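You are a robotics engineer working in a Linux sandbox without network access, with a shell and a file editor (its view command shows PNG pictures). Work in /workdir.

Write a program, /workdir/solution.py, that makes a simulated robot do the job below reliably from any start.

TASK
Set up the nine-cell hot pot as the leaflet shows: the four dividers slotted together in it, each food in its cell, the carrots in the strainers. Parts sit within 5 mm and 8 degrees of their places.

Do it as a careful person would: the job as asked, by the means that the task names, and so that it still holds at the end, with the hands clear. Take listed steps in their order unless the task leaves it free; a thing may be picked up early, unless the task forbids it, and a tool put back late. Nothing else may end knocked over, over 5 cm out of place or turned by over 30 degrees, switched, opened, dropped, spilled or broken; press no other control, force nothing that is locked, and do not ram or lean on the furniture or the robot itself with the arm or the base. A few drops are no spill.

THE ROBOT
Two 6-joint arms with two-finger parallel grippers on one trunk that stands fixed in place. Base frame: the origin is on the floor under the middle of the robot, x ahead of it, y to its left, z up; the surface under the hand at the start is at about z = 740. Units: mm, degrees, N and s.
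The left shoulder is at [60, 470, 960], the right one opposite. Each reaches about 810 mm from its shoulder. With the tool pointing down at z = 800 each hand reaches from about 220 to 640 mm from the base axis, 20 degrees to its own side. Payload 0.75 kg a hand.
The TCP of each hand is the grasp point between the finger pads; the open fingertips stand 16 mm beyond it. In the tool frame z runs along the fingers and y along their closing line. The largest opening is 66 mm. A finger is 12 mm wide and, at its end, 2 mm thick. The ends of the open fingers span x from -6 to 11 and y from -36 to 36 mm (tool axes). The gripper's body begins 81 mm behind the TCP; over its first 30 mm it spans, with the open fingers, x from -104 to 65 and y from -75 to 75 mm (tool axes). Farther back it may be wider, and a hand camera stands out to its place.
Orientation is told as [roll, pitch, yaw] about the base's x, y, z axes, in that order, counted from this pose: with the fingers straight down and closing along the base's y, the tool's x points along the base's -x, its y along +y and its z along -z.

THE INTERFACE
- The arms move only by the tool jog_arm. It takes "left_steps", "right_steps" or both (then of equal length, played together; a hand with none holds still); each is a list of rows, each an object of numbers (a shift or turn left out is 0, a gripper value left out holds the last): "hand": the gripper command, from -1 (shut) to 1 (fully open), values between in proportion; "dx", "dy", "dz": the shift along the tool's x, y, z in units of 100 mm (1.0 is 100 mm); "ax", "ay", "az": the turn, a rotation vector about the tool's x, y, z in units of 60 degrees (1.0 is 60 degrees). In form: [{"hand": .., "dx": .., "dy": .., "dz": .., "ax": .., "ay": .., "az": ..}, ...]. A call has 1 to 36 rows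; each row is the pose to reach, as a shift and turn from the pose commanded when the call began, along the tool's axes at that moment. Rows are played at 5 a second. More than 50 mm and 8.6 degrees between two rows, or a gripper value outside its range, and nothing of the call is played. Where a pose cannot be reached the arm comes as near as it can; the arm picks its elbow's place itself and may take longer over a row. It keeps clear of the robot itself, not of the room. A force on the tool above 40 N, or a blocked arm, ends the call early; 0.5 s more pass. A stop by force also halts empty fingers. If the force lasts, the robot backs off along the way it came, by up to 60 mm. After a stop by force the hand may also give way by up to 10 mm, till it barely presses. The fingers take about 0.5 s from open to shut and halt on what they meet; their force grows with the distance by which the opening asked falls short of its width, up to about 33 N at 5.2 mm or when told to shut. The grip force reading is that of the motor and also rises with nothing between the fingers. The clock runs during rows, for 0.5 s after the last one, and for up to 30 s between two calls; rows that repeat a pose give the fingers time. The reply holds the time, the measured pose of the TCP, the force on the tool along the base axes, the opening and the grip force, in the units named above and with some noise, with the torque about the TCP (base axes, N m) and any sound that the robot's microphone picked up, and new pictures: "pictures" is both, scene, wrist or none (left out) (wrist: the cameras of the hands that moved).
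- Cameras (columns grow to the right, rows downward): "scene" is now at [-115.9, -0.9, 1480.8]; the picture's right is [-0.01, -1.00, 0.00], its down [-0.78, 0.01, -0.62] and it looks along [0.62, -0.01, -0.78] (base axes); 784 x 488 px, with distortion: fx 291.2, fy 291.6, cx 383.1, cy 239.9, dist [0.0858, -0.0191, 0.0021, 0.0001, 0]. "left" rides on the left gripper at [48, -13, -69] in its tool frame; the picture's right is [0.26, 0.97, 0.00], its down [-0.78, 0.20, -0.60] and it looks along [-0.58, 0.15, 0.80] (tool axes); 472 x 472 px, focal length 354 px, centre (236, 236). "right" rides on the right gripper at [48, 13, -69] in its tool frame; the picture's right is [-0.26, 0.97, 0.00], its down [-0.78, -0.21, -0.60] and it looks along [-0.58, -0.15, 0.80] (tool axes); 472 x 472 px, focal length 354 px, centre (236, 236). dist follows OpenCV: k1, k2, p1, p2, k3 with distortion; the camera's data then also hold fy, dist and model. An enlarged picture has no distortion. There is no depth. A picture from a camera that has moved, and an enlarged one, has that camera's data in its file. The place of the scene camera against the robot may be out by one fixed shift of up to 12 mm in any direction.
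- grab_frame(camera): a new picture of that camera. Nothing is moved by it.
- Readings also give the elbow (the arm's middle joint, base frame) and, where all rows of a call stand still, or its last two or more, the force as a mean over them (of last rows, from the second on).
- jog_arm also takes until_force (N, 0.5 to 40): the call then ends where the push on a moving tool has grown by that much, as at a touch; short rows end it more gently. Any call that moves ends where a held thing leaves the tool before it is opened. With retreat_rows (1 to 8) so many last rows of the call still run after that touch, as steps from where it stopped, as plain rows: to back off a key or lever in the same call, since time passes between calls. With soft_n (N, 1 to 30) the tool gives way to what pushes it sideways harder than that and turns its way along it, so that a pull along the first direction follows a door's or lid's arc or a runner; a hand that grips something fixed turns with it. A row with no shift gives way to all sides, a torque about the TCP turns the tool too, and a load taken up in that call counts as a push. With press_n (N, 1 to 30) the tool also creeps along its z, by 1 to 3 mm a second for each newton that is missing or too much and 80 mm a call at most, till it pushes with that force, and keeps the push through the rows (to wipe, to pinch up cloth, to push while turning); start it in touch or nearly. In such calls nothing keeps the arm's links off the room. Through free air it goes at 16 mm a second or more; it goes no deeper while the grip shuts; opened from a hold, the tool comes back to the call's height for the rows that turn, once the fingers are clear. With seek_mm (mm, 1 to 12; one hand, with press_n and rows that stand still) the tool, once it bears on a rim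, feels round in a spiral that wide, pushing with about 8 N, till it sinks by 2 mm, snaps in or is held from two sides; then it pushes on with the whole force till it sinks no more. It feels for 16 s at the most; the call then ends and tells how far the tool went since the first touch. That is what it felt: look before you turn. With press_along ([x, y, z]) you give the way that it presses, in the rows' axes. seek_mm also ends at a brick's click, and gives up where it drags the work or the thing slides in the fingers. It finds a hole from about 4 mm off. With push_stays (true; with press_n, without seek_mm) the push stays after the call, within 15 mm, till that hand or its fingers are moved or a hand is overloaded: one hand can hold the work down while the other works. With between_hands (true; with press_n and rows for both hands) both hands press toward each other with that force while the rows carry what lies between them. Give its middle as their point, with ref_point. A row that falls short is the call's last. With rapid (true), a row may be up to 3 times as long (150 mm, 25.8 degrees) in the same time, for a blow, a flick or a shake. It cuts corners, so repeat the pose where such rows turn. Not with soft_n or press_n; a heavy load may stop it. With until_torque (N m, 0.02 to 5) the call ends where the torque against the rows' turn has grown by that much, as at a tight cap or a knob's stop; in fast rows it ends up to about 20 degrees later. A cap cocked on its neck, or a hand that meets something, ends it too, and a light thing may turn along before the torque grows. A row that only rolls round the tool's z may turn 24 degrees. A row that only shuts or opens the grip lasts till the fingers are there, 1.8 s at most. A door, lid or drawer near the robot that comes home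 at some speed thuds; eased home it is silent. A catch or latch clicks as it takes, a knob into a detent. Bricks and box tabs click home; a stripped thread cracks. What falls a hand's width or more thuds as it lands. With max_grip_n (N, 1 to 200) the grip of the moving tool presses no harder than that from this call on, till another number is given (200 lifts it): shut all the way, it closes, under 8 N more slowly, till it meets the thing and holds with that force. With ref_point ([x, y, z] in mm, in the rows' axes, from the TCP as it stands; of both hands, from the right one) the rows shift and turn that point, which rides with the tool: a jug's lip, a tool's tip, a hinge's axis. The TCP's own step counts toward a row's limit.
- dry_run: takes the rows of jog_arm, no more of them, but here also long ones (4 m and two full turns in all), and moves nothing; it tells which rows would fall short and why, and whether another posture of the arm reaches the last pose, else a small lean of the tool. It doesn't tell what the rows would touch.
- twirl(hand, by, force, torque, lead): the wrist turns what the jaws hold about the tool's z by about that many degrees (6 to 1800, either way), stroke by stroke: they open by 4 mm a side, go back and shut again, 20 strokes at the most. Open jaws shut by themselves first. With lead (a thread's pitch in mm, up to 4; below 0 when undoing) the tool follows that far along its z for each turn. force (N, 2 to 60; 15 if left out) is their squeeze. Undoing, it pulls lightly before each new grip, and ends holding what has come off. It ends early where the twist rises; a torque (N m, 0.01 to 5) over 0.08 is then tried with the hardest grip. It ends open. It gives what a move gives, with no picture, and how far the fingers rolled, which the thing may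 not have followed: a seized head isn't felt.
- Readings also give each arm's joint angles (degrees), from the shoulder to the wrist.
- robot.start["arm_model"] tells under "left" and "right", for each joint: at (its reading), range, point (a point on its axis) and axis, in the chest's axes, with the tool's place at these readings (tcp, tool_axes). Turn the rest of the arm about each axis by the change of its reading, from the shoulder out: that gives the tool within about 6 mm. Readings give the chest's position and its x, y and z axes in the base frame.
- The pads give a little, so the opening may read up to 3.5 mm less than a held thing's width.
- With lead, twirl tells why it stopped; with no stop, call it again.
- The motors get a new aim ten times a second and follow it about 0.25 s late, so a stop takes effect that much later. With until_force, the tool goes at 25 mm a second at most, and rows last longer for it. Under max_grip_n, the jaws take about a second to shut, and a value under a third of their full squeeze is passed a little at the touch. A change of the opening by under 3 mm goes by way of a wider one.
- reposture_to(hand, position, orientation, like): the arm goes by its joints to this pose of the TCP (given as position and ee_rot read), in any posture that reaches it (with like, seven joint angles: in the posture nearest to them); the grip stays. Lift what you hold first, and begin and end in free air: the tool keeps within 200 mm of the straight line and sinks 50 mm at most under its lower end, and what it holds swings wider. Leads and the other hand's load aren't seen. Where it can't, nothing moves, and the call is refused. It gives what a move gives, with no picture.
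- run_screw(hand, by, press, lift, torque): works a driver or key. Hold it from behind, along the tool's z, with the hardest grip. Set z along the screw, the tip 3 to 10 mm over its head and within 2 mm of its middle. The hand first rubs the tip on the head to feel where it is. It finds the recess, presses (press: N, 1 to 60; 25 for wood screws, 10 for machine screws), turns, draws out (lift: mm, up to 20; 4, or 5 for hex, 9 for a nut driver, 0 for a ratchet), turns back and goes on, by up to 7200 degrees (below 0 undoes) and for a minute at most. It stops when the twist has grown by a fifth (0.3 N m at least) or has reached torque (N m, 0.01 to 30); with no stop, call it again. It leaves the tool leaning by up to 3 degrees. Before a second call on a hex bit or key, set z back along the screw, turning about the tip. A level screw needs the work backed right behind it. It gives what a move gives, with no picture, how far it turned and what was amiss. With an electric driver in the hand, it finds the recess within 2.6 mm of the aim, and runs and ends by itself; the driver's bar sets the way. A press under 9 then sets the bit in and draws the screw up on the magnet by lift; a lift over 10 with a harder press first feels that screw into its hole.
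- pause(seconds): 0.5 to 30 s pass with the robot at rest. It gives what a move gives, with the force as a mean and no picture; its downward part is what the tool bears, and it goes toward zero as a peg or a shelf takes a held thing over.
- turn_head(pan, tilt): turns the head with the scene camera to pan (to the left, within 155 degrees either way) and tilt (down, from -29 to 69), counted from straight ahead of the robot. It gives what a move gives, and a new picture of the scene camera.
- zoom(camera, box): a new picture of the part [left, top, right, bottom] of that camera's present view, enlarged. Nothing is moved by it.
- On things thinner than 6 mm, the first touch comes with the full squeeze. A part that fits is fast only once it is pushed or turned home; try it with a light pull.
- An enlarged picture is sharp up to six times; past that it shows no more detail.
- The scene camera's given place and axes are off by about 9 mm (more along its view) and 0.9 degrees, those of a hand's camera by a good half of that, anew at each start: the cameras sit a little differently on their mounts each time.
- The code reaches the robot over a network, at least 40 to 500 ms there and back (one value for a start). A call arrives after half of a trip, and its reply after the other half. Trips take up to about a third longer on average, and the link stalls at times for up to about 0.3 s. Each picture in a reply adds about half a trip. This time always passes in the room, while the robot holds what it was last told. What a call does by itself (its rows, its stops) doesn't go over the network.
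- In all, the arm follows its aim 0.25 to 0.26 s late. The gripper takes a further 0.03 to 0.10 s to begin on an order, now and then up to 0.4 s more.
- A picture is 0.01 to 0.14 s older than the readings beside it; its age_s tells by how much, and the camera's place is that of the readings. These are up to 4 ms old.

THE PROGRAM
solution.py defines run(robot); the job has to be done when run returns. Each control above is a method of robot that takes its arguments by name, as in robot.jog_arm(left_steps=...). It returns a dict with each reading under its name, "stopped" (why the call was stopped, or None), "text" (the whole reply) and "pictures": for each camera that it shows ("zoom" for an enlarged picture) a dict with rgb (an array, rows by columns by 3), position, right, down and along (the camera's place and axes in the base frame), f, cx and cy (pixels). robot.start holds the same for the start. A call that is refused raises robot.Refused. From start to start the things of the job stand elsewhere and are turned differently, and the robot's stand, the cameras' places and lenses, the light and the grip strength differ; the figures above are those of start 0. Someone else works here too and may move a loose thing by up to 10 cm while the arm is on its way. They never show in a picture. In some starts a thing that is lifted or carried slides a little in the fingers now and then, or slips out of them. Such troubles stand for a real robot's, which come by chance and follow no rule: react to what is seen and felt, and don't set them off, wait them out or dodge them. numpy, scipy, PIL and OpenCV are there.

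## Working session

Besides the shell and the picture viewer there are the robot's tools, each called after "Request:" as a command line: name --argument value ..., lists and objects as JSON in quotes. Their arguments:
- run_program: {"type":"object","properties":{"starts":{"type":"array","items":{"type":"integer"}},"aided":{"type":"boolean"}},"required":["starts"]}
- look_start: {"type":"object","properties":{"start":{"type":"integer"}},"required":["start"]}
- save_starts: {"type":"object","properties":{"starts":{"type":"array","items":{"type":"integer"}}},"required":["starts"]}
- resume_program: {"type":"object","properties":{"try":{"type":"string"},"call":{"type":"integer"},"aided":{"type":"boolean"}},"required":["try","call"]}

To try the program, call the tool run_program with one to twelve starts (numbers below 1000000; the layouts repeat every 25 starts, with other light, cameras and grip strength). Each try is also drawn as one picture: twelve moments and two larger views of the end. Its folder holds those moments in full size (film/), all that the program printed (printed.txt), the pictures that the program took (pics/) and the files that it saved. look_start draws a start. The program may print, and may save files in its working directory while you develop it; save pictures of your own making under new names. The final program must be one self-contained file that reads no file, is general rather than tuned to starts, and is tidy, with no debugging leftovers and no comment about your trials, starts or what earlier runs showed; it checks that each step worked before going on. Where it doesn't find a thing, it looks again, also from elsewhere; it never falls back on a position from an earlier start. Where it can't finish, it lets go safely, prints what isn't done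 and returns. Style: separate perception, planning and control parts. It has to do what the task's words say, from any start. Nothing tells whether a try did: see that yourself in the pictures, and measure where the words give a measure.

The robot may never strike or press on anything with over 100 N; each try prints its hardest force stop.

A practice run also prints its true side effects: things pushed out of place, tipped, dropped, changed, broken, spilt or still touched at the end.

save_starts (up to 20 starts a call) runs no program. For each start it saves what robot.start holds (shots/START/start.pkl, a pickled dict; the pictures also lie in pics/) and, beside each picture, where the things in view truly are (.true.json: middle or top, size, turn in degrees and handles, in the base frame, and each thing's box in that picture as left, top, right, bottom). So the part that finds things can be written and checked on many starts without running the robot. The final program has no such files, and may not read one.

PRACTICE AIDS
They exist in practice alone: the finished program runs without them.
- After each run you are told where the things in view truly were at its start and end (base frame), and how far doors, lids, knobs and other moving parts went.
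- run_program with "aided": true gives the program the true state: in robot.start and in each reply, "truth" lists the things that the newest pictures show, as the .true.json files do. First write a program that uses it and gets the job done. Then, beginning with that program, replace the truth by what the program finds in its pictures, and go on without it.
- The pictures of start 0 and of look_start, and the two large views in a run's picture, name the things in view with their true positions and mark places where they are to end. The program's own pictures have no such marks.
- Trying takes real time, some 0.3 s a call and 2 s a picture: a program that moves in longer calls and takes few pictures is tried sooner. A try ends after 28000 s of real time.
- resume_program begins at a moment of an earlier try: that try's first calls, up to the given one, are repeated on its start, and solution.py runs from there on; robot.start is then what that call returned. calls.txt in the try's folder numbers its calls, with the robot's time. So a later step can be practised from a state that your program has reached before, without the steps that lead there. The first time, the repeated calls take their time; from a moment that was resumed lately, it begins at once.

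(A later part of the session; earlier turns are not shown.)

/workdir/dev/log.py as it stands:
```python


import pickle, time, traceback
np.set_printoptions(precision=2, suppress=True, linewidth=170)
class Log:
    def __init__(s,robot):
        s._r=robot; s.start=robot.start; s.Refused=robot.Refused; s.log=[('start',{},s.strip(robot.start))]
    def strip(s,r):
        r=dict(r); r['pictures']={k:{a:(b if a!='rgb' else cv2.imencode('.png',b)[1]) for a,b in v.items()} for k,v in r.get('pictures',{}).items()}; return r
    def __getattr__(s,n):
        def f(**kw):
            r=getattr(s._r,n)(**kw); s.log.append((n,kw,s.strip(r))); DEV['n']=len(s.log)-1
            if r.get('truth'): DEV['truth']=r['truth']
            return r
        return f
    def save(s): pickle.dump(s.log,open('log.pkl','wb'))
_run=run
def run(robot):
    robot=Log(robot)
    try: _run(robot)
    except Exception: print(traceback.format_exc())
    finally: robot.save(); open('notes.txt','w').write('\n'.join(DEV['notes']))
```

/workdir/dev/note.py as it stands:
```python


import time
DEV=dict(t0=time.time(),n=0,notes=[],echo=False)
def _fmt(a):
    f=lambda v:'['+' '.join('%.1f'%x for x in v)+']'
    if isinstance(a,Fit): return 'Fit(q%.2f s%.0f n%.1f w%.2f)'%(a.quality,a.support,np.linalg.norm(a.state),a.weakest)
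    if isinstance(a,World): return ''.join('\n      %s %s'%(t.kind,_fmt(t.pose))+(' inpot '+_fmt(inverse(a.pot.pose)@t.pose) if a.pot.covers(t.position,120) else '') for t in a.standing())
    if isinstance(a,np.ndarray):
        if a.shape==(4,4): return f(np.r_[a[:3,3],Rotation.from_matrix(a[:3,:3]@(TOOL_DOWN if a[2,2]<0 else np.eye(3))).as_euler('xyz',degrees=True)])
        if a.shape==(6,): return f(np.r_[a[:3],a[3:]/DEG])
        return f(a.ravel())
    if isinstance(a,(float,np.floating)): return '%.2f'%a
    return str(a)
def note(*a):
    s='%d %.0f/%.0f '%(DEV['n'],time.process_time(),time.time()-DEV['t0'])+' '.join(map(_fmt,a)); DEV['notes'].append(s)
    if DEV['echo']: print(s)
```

```bash
cd /workdir && ls -la . src dev && wc -l src/*.py && cat build.py
```

```text
.:
total 360
drwxr-xr-x   8 agent agent   4096 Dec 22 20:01 .
drwxr-xr-x  22 root  root    4096 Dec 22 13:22 ..
-rw-r--r--   1 agent agent    483 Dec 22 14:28 build.py
drwxr-xr-x   2 agent agent   4096 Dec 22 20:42 dev
-rw-r--r--   1 agent agent 106543 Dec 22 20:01 dev_029.py
-rw-r--r--   1 agent agent 103135 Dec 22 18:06 final_v1.py
drwxr-xr-x   2 agent agent   4096 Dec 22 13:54 pics
drwxr-xr-x 115 agent agent   4096 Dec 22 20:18 runs
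drwxr-xr-x  27 agent agent   4096 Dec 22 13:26 shots
-rw-r--r--   1 agent agent 109750 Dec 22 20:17 solution.py
drwxr-xr-x   2 agent agent   4096 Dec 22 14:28 src
drwxr-xr-x   3 agent agent   4096 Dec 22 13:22 start0

dev:
total 81016
drwxr-xr-x 2 agent agent     4096 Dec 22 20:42 .
drwxr-xr-x 8 agent agent     4096 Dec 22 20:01 ..
-rw-r--r-- 1 agent agent      398 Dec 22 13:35 anj.py
-rw-r--r-- 1 agent agent     2005 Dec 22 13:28 base0.py
-rw-r--r-- 1 agent agent     1516 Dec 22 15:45 carrots.py
-rw-r--r-- 1 agent agent      897 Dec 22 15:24 cols.py
-rw-r--r-- 1 agent agent     2265 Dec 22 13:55 div.py
-rw-r--r-- 1 agent agent     1100 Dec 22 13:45 dl.py
-rw-r--r-- 1 agent agent     1716 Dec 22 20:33 dput.py
-rw-r--r-- 1 agent agent      176 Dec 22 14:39 ed.py
-rw-r--r-- 1 agent agent     1092 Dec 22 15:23 ev.py
-rw-r--r-- 1 agent agent     1482 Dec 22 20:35 fallen.py
-rw-r--r-- 1 agent agent     1135 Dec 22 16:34 far.py
-rw-r--r-- 1 agent agent     1218 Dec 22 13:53 fing.pkl
-rw-r--r-- 1 agent agent     1323 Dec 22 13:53 fing.py
-rw-r--r-- 1 agent agent     1783 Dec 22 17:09 first.py
-rw-r--r-- 1 agent agent     2710 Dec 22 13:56 food.py
-rw-r--r-- 1 agent agent 82561007 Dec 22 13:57 foodg.pkl
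-rw-r--r-- 1 agent agent     1857 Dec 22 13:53 gen.py
-rw-r--r-- 1 agent agent     1941 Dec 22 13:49 geo.py
-rw-r--r-- 1 agent agent      581 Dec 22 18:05 grips.py
-rw-r--r-- 1 agent agent     1381 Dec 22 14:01 hv.py
-rw-r--r-- 1 agent agent     1358 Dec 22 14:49 jd.py
-rw-r--r-- 1 agent agent     1643 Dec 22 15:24 jq.py
-rw-r--r-- 1 agent agent     1905 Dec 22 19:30 judge.py
-rw-r--r-- 1 agent agent     1314 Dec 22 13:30 kin0.py
-rw-r--r-- 1 agent agent    81044 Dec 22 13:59 kin1.pkl
-rw-r--r-- 1 agent agent      989 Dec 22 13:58 kin1.py
-rw-r--r-- 1 agent agent      585 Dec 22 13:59 kin2.py
-rw-r--r-- 1 agent agent     2206 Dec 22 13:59 kin3.py
-rw-r--r-- 1 agent agent    57556 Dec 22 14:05 lay.pkl
-rw-r--r-- 1 agent agent     1112 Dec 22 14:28 lib.py
-rw-r--r-- 1 agent agent      909 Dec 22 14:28 log.py
-rw-r--r-- 1 agent agent     1376 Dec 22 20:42 misacc.py
-rw-r--r-- 1 agent agent      575 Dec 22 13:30 mont.py
-rw-r--r-- 1 agent agent     2293 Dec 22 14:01 mounts.pkl
-rw-r--r-- 1 agent agent     1098 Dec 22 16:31 mover.py
-rw-r--r-- 1 agent agent      949 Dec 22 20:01 note.py
-rw-r--r-- 1 agent agent     1513 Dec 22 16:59 nud.py
-rw-r--r-- 1 agent agent     5716 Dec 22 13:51 potG.pkl
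-rw-r--r-- 1 agent agent     5716 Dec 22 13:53 potG2.pkl
-rw-r--r-- 1 agent agent     2572 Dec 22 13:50 potfit.py
-rw-r--r-- 1 agent agent    12506 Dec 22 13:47 potfits.pkl
-rw-r--r-- 1 agent agent      794 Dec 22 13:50 potgeo.py
-rw-r--r-- 1 agent agent     1867 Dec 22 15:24 puts.py
-rw-r--r-- 1 agent agent      891 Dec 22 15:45 rel.py
-rw-r--r-- 1 agent agent     1621 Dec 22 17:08 replay.py
-rw-r--r-- 1 agent agent      199 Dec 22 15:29 rp.py
-rw-r--r-- 1 agent agent     1214 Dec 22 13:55 t.pkl
-rw-r--r-- 1 agent agent     1998 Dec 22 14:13 t1.py
-rw-r--r-- 1 agent agent      915 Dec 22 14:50 t2.py
-rw-r--r-- 1 agent agent     1249 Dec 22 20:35 tfallen.py
-rw-r--r-- 1 agent agent      540 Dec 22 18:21 tm.py
-rw-r--r-- 1 agent agent      573 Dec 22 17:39 tnudge.py
-rw-r--r-- 1 agent agent     1269 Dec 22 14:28 tplan.py
-rw-r--r-- 1 agent agent      554 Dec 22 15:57 trel.py
-rw-r--r-- 1 agent agent      808 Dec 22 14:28 tsurvey.py
-rw-r--r-- 1 agent agent     1717 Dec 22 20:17 x_data.py
-rw-r--r-- 1 agent agent     1000 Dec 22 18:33 x_drop.py
-rw-r--r-- 1 agent agent      414 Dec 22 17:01 x_perturb.py

src:
total 136
drwxr-xr-x 2 agent agent  4096 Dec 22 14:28 .
drwxr-xr-x 8 agent agent  4096 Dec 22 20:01 ..
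-rw-r--r-- 1 agent agent  5858 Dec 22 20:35 a_geometry.py
-rw-r--r-- 1 agent agent  4823 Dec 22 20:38 c_shapes.py
-rw-r--r-- 1 agent agent  7102 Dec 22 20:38 d_parts.py
-rw-r--r-- 1 agent agent 11635 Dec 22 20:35 e_fit.py
-rw-r--r-- 1 agent agent 10279 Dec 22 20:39 f_find.py
-rw-r--r-- 1 agent agent  4760 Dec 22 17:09 g_calibration.py
-rw-r--r-- 1 agent agent  3508 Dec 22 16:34 h_world.py
-rw-r--r-- 1 agent agent 16364 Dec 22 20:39 i_sight.py
-rw-r--r-- 1 agent agent 18976 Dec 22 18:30 k_plan.py
-rw-r--r-- 1 agent agent 10562 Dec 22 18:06 m_control.py
-rw-r--r-- 1 agent agent 10574 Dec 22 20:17 n_handling.py
-rw-r--r-- 1 agent agent  7289 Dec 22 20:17 p_job.py
   173 src/a_geometry.py
   103 src/c_shapes.py
   150 src/d_parts.py
   222 src/e_fit.py
   185 src/f_find.py
   101 src/g_calibration.py
    84 src/h_world.py
   298 src/i_sight.py
   384 src/k_plan.py
   237 src/m_control.py
   232 src/n_handling.py
   178 src/p_job.py
  2347 total
import glob,sys,re
src=''.join(open(f).read() for f in sorted(glob.glob('/workdir/src/*.py')))
if 'final' in sys.argv:
    src=re.sub(r'(?m)^ *for [^\n]*:\n( *)note\([^\n]*\n(?!\1)','',src)
    src=re.sub(r'(?m)^ *note\(.*\n','',src)
else:
    src+=open('/workdir/dev/note.py').read()+''.join(open(f).read() for f in sys.argv[1:])+open('/workdir/dev/log.py').read()
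compile(src,'solution.py','exec'); open('/workdir/solution.py','w').write(src); print(len(src.splitlines()),'lines')
```

```bash
cd /workdir && cat src/a_geometry.py src/c_shapes.py src/d_parts.py
```

```text
"""Sets up the nine-cell hot pot.

The arms cannot work upright where the pot stands, so the pot is drawn near, filled in the
leaflet's order (dividers, strainers, tofu and corn, the other foods) and slid back.
Lengths are in mm; poses are 4 x 4 matrices in the base frame.
"""
import collections
import contextlib
import functools
import itertools
import typing

import cv2
import numpy as np
from scipy import ndimage
from scipy.spatial.transform import Rotation

# ======================================================================================
# Geometry
# ======================================================================================

DEG = np.pi / 180
X, Y, Z = np.eye(3)
TOOL_DOWN = np.diag([-1.0, 1.0, -1.0])


def unit(v):
    v = np.asarray(v, float)
    return v / np.maximum(np.linalg.norm(v, axis=-1, keepdims=True), 1e-12)


def wrap(angle, period=2 * np.pi):
    return (angle + period / 2) % period - period / 2


def turn(vector):
    """Rotation matrix of a rotation vector."""
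    return cv2.Rodrigues(np.asarray(vector, float))[0]


def turn_vector(matrix):
    return Rotation.from_matrix(matrix[:3, :3]).as_rotvec()


def swing(a, b):
    """The shortest rotation that takes direction a to direction b."""
    axis = np.cross(a, b)
    return turn(unit(axis) * np.arctan2(np.linalg.norm(axis), np.dot(a, b)))


def pose(position=(0, 0, 0), rotation=np.eye(3)):
    result = np.eye(4)
    result[:3, :3], result[:3, 3] = rotation, position
    return result


def flat_pose(x, y, z, yaw=0.0):
    return pose((x, y, z), turn(Z * yaw))


def inverse(p):
    return pose(-p[:3, :3].T @ p[:3, 3], p[:3, :3].T)


def carry(p, points):
    """Points of a frame, told in the frame that its pose p is given in."""
    return np.asarray(points, float) @ p[:3, :3].T + p[:3, 3]


def shifted(p, shift):
    return pose(p[:3, 3] + shift, p[:3, :3])


def at_height(p, z):
    return shifted(p, Z * (z - p[2, 3]))


def nudged(p, twist):
    """The pose shifted (first three numbers) and turned (last three) along its own axes."""
    return p @ pose(twist[:3], turn(twist[3:]))


def steps_of(twists):
    steps = np.tile(np.eye(4), (len(twists), 1, 1))
    steps[:, :3, :3], steps[:, :3, 3] = Rotation.from_rotvec(twists[:, 3:]).as_matrix(), twists[:, :3]
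    return steps


def twist_between(a, b):
    step = inverse(a) @ b
    return np.r_[step[:3, 3], turn_vector(step)]


def gap(a, b):
    """Distance and angle between two poses."""
    twist = twist_between(a, b)
    return np.linalg.norm(twist[:3]), np.linalg.norm(twist[3:])


def yaw_of(p):
    return np.arctan2(p[1, 0], p[0, 0])


def tilt_of(p):
    return np.arccos(np.clip(p[2, 2], -1, 1))


def tool_pose(position, yaw, along=-Z):
    """A hand turned by yaw about the vertical, then leaned so that its fingers point along."""
    return pose(position, swing(-Z, unit(along)) @ turn(Z * yaw) @ TOOL_DOWN)


def tool_yaw(p):
    return yaw_of(swing(p[:3, 2], -Z) @ p[:3, :3] @ TOOL_DOWN)


class Chain:
    """Kinematics of one arm: waist, shoulder, elbow and a roll-pitch-roll wrist."""

    WRIST_TO_TOOL = np.array([[0.0, 0, 1], [0, 1, 0], [-1, 0, 0]])
    MASSES = (0.8, 0.7, 0.7)

    def __init__(self, model, chest):
        points = np.array(model["point"]) + chest
        self.shoulder = points[1]
        self.upper = np.linalg.norm(points[3] - points[1])
        self.fore = np.linalg.norm(points[5] - points[3])
        self.hand = np.linalg.norm(np.array(model["tcp"]) + chest - points[5])

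    def frames(self, q):
        """The tool's pose, and a point on each joint's axis with that axis."""
        rotation, place, points, axes = np.eye(3), self.shoulder, [], []
        for axis, angle, length in zip((Z, Y, Y, X, Y, X), q, (0, self.upper, self.fore, 0, 0, self.hand)):
            points.append(place)
            axes.append(rotation @ axis)
            rotation = rotation @ turn(axis * angle)
            place = place + rotation[:, 0] * length
        return pose(place, rotation @ self.WRIST_TO_TOOL), np.array(points), np.array(axes)

    def tool(self, q):
        return self.frames(q)[0]

    def to_wrist(self, tool):
        return tool[:3, 3] - tool[:3, 2] * self.hand - self.shoulder

    def joints(self, tool):
        wrist = self.to_wrist(tool)
        span = min(np.linalg.norm(wrist), self.upper + self.fore - 0.5)
        elbow = np.arccos(np.clip((span**2 - self.upper**2 - self.fore**2) / (2 * self.upper * self.fore), -1, 1))
        waist = np.arctan2(wrist[1], wrist[0])
        shoulder = -np.arctan2(wrist[2], np.hypot(*wrist[:2]))
        shoulder -= np.arctan2(self.fore * np.sin(elbow), self.upper + self.fore * np.cos(elbow))
        m = (turn(Z * waist) @ turn(Y * (shoulder + elbow))).T @ tool[:3, :3] @ self.WRIST_TO_TOOL.T
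        return np.array([waist, shoulder, elbow, np.arctan2(m[1, 0], -m[2, 0]),
                         np.arccos(np.clip(m[0, 0], -1, 1)), np.arctan2(m[0, 1], m[0, 2])])

    def slack(self, tool):
        """How much farther the arm could stretch."""
        return self.upper + self.fore - np.linalg.norm(self.to_wrist(tool))

    def reaches(self, tool, slack=12.0):
        q = self.joints(tool) / DEG
        return self.slack(tool) > slack and q[2] < 150 and abs(q[3]) < 100 and 12 < q[4] < 119 and abs(q[5]) < 166

    def loads(self, q, payload):
        """Rough torque of the arm's own weight and its payload (kg) about each joint (N m)."""
        tool, points, axes = self.frames(q)
        lumps = (points[2], points[3], (points[3] + tool[:3, 3]) / 2 - 15 * tool[:3, 0], tool[:3, 3])
        torques = np.zeros(6)
        for lump, mass, joints in zip(lumps, (*self.MASSES, payload), (2, 3, 6, 6)):
            moment = np.cross(lump - points[:joints], -Z * mass * 9.81e-3)
            torques[:joints] += np.sum(moment * axes[:joints], axis=1)
        return torques


# ======================================================================================
# Perception: shapes of the parts
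# ======================================================================================


class Shape:
    """What a camera sees of a part: edge pieces, outlines of convex bodies, and boxes that hide."""

    OUTLINE_PIECES = 28

    def __init__(self):
        self.ends = np.zeros((0, 2, 3))
        self.faces = np.zeros((0, 2, 3))
        self.radius = np.zeros(0)
        self.weight = np.zeros(0)
        self.bodies = []
        self.boxes = []

    def line(self, points, piece=15.0, weight=1.0, faces=((0, 0, 0), (0, 0, 0)), radius=0.0):
        """An edge; it shows if one of its faces is turned to the camera. A radius makes it a rod."""
        points = np.array(points, float)
            cuts = np.linspace(a, b, max(1, round(np.linalg.norm(b - a) / piece)) + 1)
            count = len(cuts) - 1
            for side in (radius, -radius) if radius else (0.0,):
                self.ends = np.concatenate([self.ends, np.stack([cuts[:-1], cuts[1:]], axis=1)])
                self.faces = np.concatenate([self.faces, np.tile(faces, (count, 1, 1))])
                self.radius = np.r_[self.radius, [side] * count]
                self.weight = np.r_[self.weight, [weight] * count]

    def ring(self, radius, z, count, weight, face=(0, 0, 0)):
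        points = circle(radius / np.cos(np.pi / count) ** (2 / 3), z, count)
        self.line(np.r_[points, points[:1]], 100, weight, (face, face))

    def box(self, a, b):
        self.boxes.append((pose((np.array(a) + b) / 2), np.abs(np.array(b) - a) / 2))

    @staticmethod
    def joined(placed):
        """One shape made of (shape, pose) pairs."""
        whole = Shape()
        for shape, place in placed:
            whole.ends = np.concatenate([whole.ends, carry(place, shape.ends)])
            whole.faces = np.concatenate([whole.faces, shape.faces @ place[:3, :3].T])
            whole.radius = np.r_[whole.radius, shape.radius]
            whole.weight = np.r_[whole.weight, shape.weight]
            whole.bodies += [carry(place, body) for body in shape.bodies]
            whole.boxes += shape.boxes_at(place)
        return whole

    def boxes_at(self, place):
        return [(place @ centre, half) for centre, half in self.boxes]

    def seen_from(self, eye):
        """Ends and weights of the pieces that face an eye given in the part's frame."""
        middle = self.ends.mean(axis=1)
        sight = unit(eye - middle)
        facing = np.einsum("nij,nj->ni", self.faces, sight).max(axis=1) >= 0
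        aside = unit(np.cross(self.ends[:, 1] - self.ends[:, 0], sight)) * self.radius[:, None]
        outlines = [self.outline(body, eye) for body in self.bodies]
        return (np.concatenate([(self.ends + aside[:, None])[facing]] + outlines),
                np.r_[self.weight[facing], np.ones(len(outlines) * self.OUTLINE_PIECES)])

    def outline(self, body, eye):
        """Short, evenly spread pieces of the outline of a convex cloud of points."""
        local = (body - eye) @ swing(Z, unit(body.mean(axis=0) - eye))
        flat = local[:, :2] / local[:, 2:]
        order = cv2.convexHull(flat.astype(np.float32), returnPoints=False)[:, 0]
        order = np.r_[order, order[0]]
        marks = np.r_[0, np.cumsum(np.linalg.norm(np.diff(flat[order], axis=0), axis=1))]
        wanted = (np.arange(self.OUTLINE_PIECES)[:, None] + (0.15, 0.85)) * marks[-1] / self.OUTLINE_PIECES
        return np.stack([np.interp(wanted, marks, body[order, k]) for k in range(3)], axis=-1)


def circle(radius, z, count):
    angles = np.arange(count) * 2 * np.pi / count
    return np.stack([radius * np.cos(angles), radius * np.sin(angles), np.full(count, z)], axis=1)


def rectangle(x, y, z):
    return np.array([(x, y, z), (-x, y, z), (-x, -y, z), (x, -y, z), (x, y, z)])


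def rounded_square(half, corner, z, steps=3):
    points = []
    for quarter in range(4):
        angles = (quarter + np.linspace(0, 1, steps + 1)) * np.pi / 2
        centre = np.sign([np.cos(angles.mean()), np.sin(angles.mean())]) * (half - corner)
        points += [(centre[0] + corner * np.cos(a), centre[1] + corner * np.sin(a), z) for a in angles]
    return np.array(points + points[:1])


def turned_body(profile):
    """Points of a body of revolution from (radius, height) pairs."""
    return np.concatenate([circle(radius, z, 36) for radius, z in profile])


def rounded_block(low, high, edge):
    corners = np.array(list(itertools.product(*zip(np.add(low, edge), np.subtract(high, edge)))))
    ways = unit(np.array(list(itertools.product((0, 1, 2), repeat=3)))[1:])
    return (corners[:, None] + edge * np.sign(corners - corners.mean(axis=0))[:, None] * ways).reshape(-1, 3)


TABLE = 740.0
TRAY_HALF, TRAY_FLOOR, TRAY_RIM = 105.0, 3.5, 9.2
POT_FLOOR, POT_RIM, POT_WALL = 4.0, 64.0, 115.5
CELL = 76.0
DIVIDER_LENGTH, DIVIDER_HEIGHT = 225.0, 54.0
RACK_HALF, RACK_FLOOR, RACK_PITCH = np.array([85.0, 63.5]), 10.0, 35.0
CUP_RADIUS, CUP_HEIGHT, CUP_FLOOR = 29.0, 40.0, 4.0
STRAINER_GRIP = np.array([28.5, 0.0, 85.0])
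FINGER_TIP = np.array([2.8, 0.0, 16.0])
DIVIDERS = ("lower divider", "upper divider")
FOOD_SIZES = {"tofu": (34, 34), "soup": (40, 26), "carrot": (39, 24), "corn": (43, 25), "mushroom": (45, 24)}
ROUND_FOODS = ("carrot", "corn", "mushroom")


def pot_shape():
    """Origin under the middle; the handles and the guide ribs are on the walls at +y and -y."""
    shape = Shape()
    shape.line(rounded_square(119.0, 13.0, POT_RIM))
    shape.line(rounded_square(114.4, 10.0, POT_RIM + 0.35))
    for quarter in range(4):
        rotation = turn(Z * quarter * np.pi / 2)
        shape.box(rotation @ (115, -109, 3), rotation @ (116.5, 109, 63))
    for side in (-1, 1):
        shape.line([(-25, side * 139.1, 55.2), (25, side * 139.1, 55.2)], radius=3.8)
        for end in (-1, 1):
            shape.line([(end * 35, side * 120, 55.2), (end * 35, side * 129, 55.2)], radius=3.8)
            for rib in (-1, 1):
                inner, outer, lip = end * CELL / 2 + rib * np.array([1.9, 5.85, 4.3])
                for x in (inner, outer):
                    shape.line([(x, side * 106.1, 6), (x, side * 106.1, 48)], weight=0.6)
                for x in (lip, outer):
                    shape.line([(x, side * 106.1, 55.2), (x, side * 113.5, 55.2)], weight=0.6)
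                shape.box((inner, side * 106.1, 3), (outer, side * 114, 48))
    return shape


def divider_shape(slots_up):
    """Origin in the middle, x along the plate, z up."""
    long, high = DIVIDER_LENGTH / 2, DIVIDER_HEIGHT / 2
    slot = np.array([(6, high), (2, high - 7), (2, -0.6), (-2, -0.6), (-2, high - 7), (-6, high)])
    end = np.array([(long - 5, -high), (long, 5 - high), (long, high - 5), (long - 5, high)])
    border = np.concatenate([end, slot + (CELL / 2, 0), slot - (CELL / 2, 0), -end])
    holes = [circle(4.35, 0, 6)[:, :2] + (x, 0) for x in (-87, -65, -12, 12, 65, 87)]
    shape = Shape()
    for face in (-1, 1):
        for loop in [border] + holes:
            points = np.insert(loop, 1, face, axis=1)
            for a, b in zip(points, np.roll(points, -1, axis=0)):
                if loop is border:
                    shape.line([a, b], 14, faces=(face * Y, unit(np.cross(Y, b - a))))
                else:
                    shape.line([a, b], weight=0.3, faces=(face * Y, face * Y))
    shape.box((2.5 - long, -0.4, 1.5 - high), (long - 2.5, 0.4, high - 1.5))
    return Shape.joined([(shape, pose(rotation=turn(X * np.pi * (not slots_up))))])


def strainer_shape():
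    """Origin under the middle of the cup, x toward the handle."""
    shape = Shape()
    grip = np.array([6.0, 7.0, 15.0])
    shape.bodies = [turned_body([(CUP_RADIUS - 0.5, 1), (CUP_RADIUS, CUP_HEIGHT)]),
                    rounded_block(STRAINER_GRIP - grip, STRAINER_GRIP + grip, 3.3)]
    shape.ring(CUP_RADIUS - 0.3, CUP_HEIGHT, 24, 0.6)
    for out, side in itertools.product((-1, 1), repeat=2):
        stem = [(STRAINER_GRIP[0] + 1.4 * out, 5 * side, z) for z in (42, 68)]
        shape.line(stem, 7, 0.7, (out * X, side * Y))
    for k in range(24):
        rotation = turn(Z * k * np.pi / 12)
        hole = (circle(3.6, CUP_RADIUS, 6)[:, ::-1] + Z * (26.2 if k % 2 else 13.2)) @ rotation.T
        shape.line(np.r_[hole, hole[:1]], weight=0.25, faces=(rotation @ (1, 0, -0.25),) * 2)
    shape.box(STRAINER_GRIP - grip + 2.5, STRAINER_GRIP + grip - 2.5)
    for k in range(10):
        wall = flat_pose(0, 0, 0, k * np.pi / 5) @ pose((26.2, 0, 21))
        shape.boxes.append((wall, np.array([0.4, 8.5, 17.5])))
    return shape


def food_shape(kind):
    """Origin under the middle."""
    shape = Shape()
    if kind == "tofu":
        shape.bodies = [rounded_block((-17, -17, 0), (17, 17, 33.8), 2.5)]
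        shape.line(rectangle(16.3, 16.3, 33.1), 8, 0.3, (Z, Z))
    elif kind == "soup":
        shape.bodies = [rounded_block((-20, -20, 0), (20, 20, 25.8), 3.5)]
        shape.line(rectangle(19, 19, 24.8), 9, 0.3, (Z, Z))
    elif kind == "carrot":
        shape.bodies = [turned_body([(18.5, 0), (19.5, 1), (19.5, 22.8), (18.5, 23.8)])]
        shape.ring(19.1, 23.5, 16, 0.4, Z)
        shape.ring(19.1, 0.3, 16, 0.4, -Z)
    elif kind == "corn":
        shape.bodies = [turned_body([(19.2, 0.4), (21.6, 4.4), (21.6, 21.2), (19.2, 24.8)])]
        shape.ring(13.0, 24.8, 16, 0.7, Z)
        shape.ring(13.0, 0.4, 16, 0.7, -Z)
    else:
        shape.bodies = [turned_body([(21.5, 1.4), (22.7, 7.4), (21.3, 14.4), (14.3, 20.4), (5, 24)])]
        shape.ring(21.5, 1.0, 24, 0.8, -Z)
        for k in range(6):
            shape.line(np.array([(3, 0, 23.9), (10.5, 0, 22.6)]) @ turn(Z * (k + 0.5) * np.pi / 3).T, 4, 0.8, (Z, Z), 0.72)
    shape.box((-13, -13, 2), (13, 13, 15 if kind == "mushroom" else FOOD_SIZES[kind][1] - 2.5))
    return shape


def edge_shape(points):
    shape = Shape()
    shape.line(points)
    return shape


def finger_corners(side, opening, back):
    """Corners of a finger's section, back mm behind its tip."""
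    return np.array([(x, side * (opening / 2 + y), FINGER_TIP[2] - back)
                     for x in (-1.7 - 0.353 * back, 8.1 + 0.206 * back)
                     for y in (0.0985 * back, 2.1 + 0.433 * back)])


def fingers_shape(opening):
    """The fingers' outline as their own camera sees it, in the tool's frame."""
    shape = Shape()
    for side in (-1, 1):
        tip = finger_corners(side, opening, 0)
        shape.line([tip[0] + X, tip[2] - X], 2.4)
        shape.line([tip[0], finger_corners(side, opening, 40)[0]], 4)
        shape.line([tip[3], finger_corners(side, opening, 25)[3]], 3)
    return shape


def hand_pieces(opening):
    """The convex pieces of a hand in the tool's frame, each as its 2 x 2 x 2 corners."""
    def section(side, back, half_width, inner, outer):
        return [[(FINGER_TIP[0] + x, side * (opening / 2 + y), FINGER_TIP[2] - back) for y in (inner, outer)]
                for x in (-half_width, half_width)]

    pieces = []
    for side in (-1, 1):
        tip, knuckle, root = section(side, 0, 5, 0, 2), section(side, 63, 24, 5, 29.5), section(side, 92, 29, 5, 29.5)
        pieces += [[tip, knuckle], [knuckle, root]]
    for spans in (((-35, 35), (-75, 75), (-111, -74)), ((35, 66), (-27, 27), (-100, -64)),
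                  ((-104, -35), (-27, 27), (-145, -81)), ((-35, 35), (-38, 38), (-235, -111))):
        pieces.append(np.reshape(list(itertools.product(*spans)), (2, 2, 2, 3)))
    return np.array(pieces, float)


SHAPES = {"pot": pot_shape(), "strainer": strainer_shape(),
          "tray": edge_shape(rounded_square(TRAY_HALF, 13, TRAY_RIM)),
          "rack": edge_shape(rectangle(*RACK_HALF, RACK_FLOOR - 0.9)),
          "lower divider": divider_shape(True), "upper divider": divider_shape(False),
          **{kind: food_shape(kind) for kind in FOOD_SIZES}}
```

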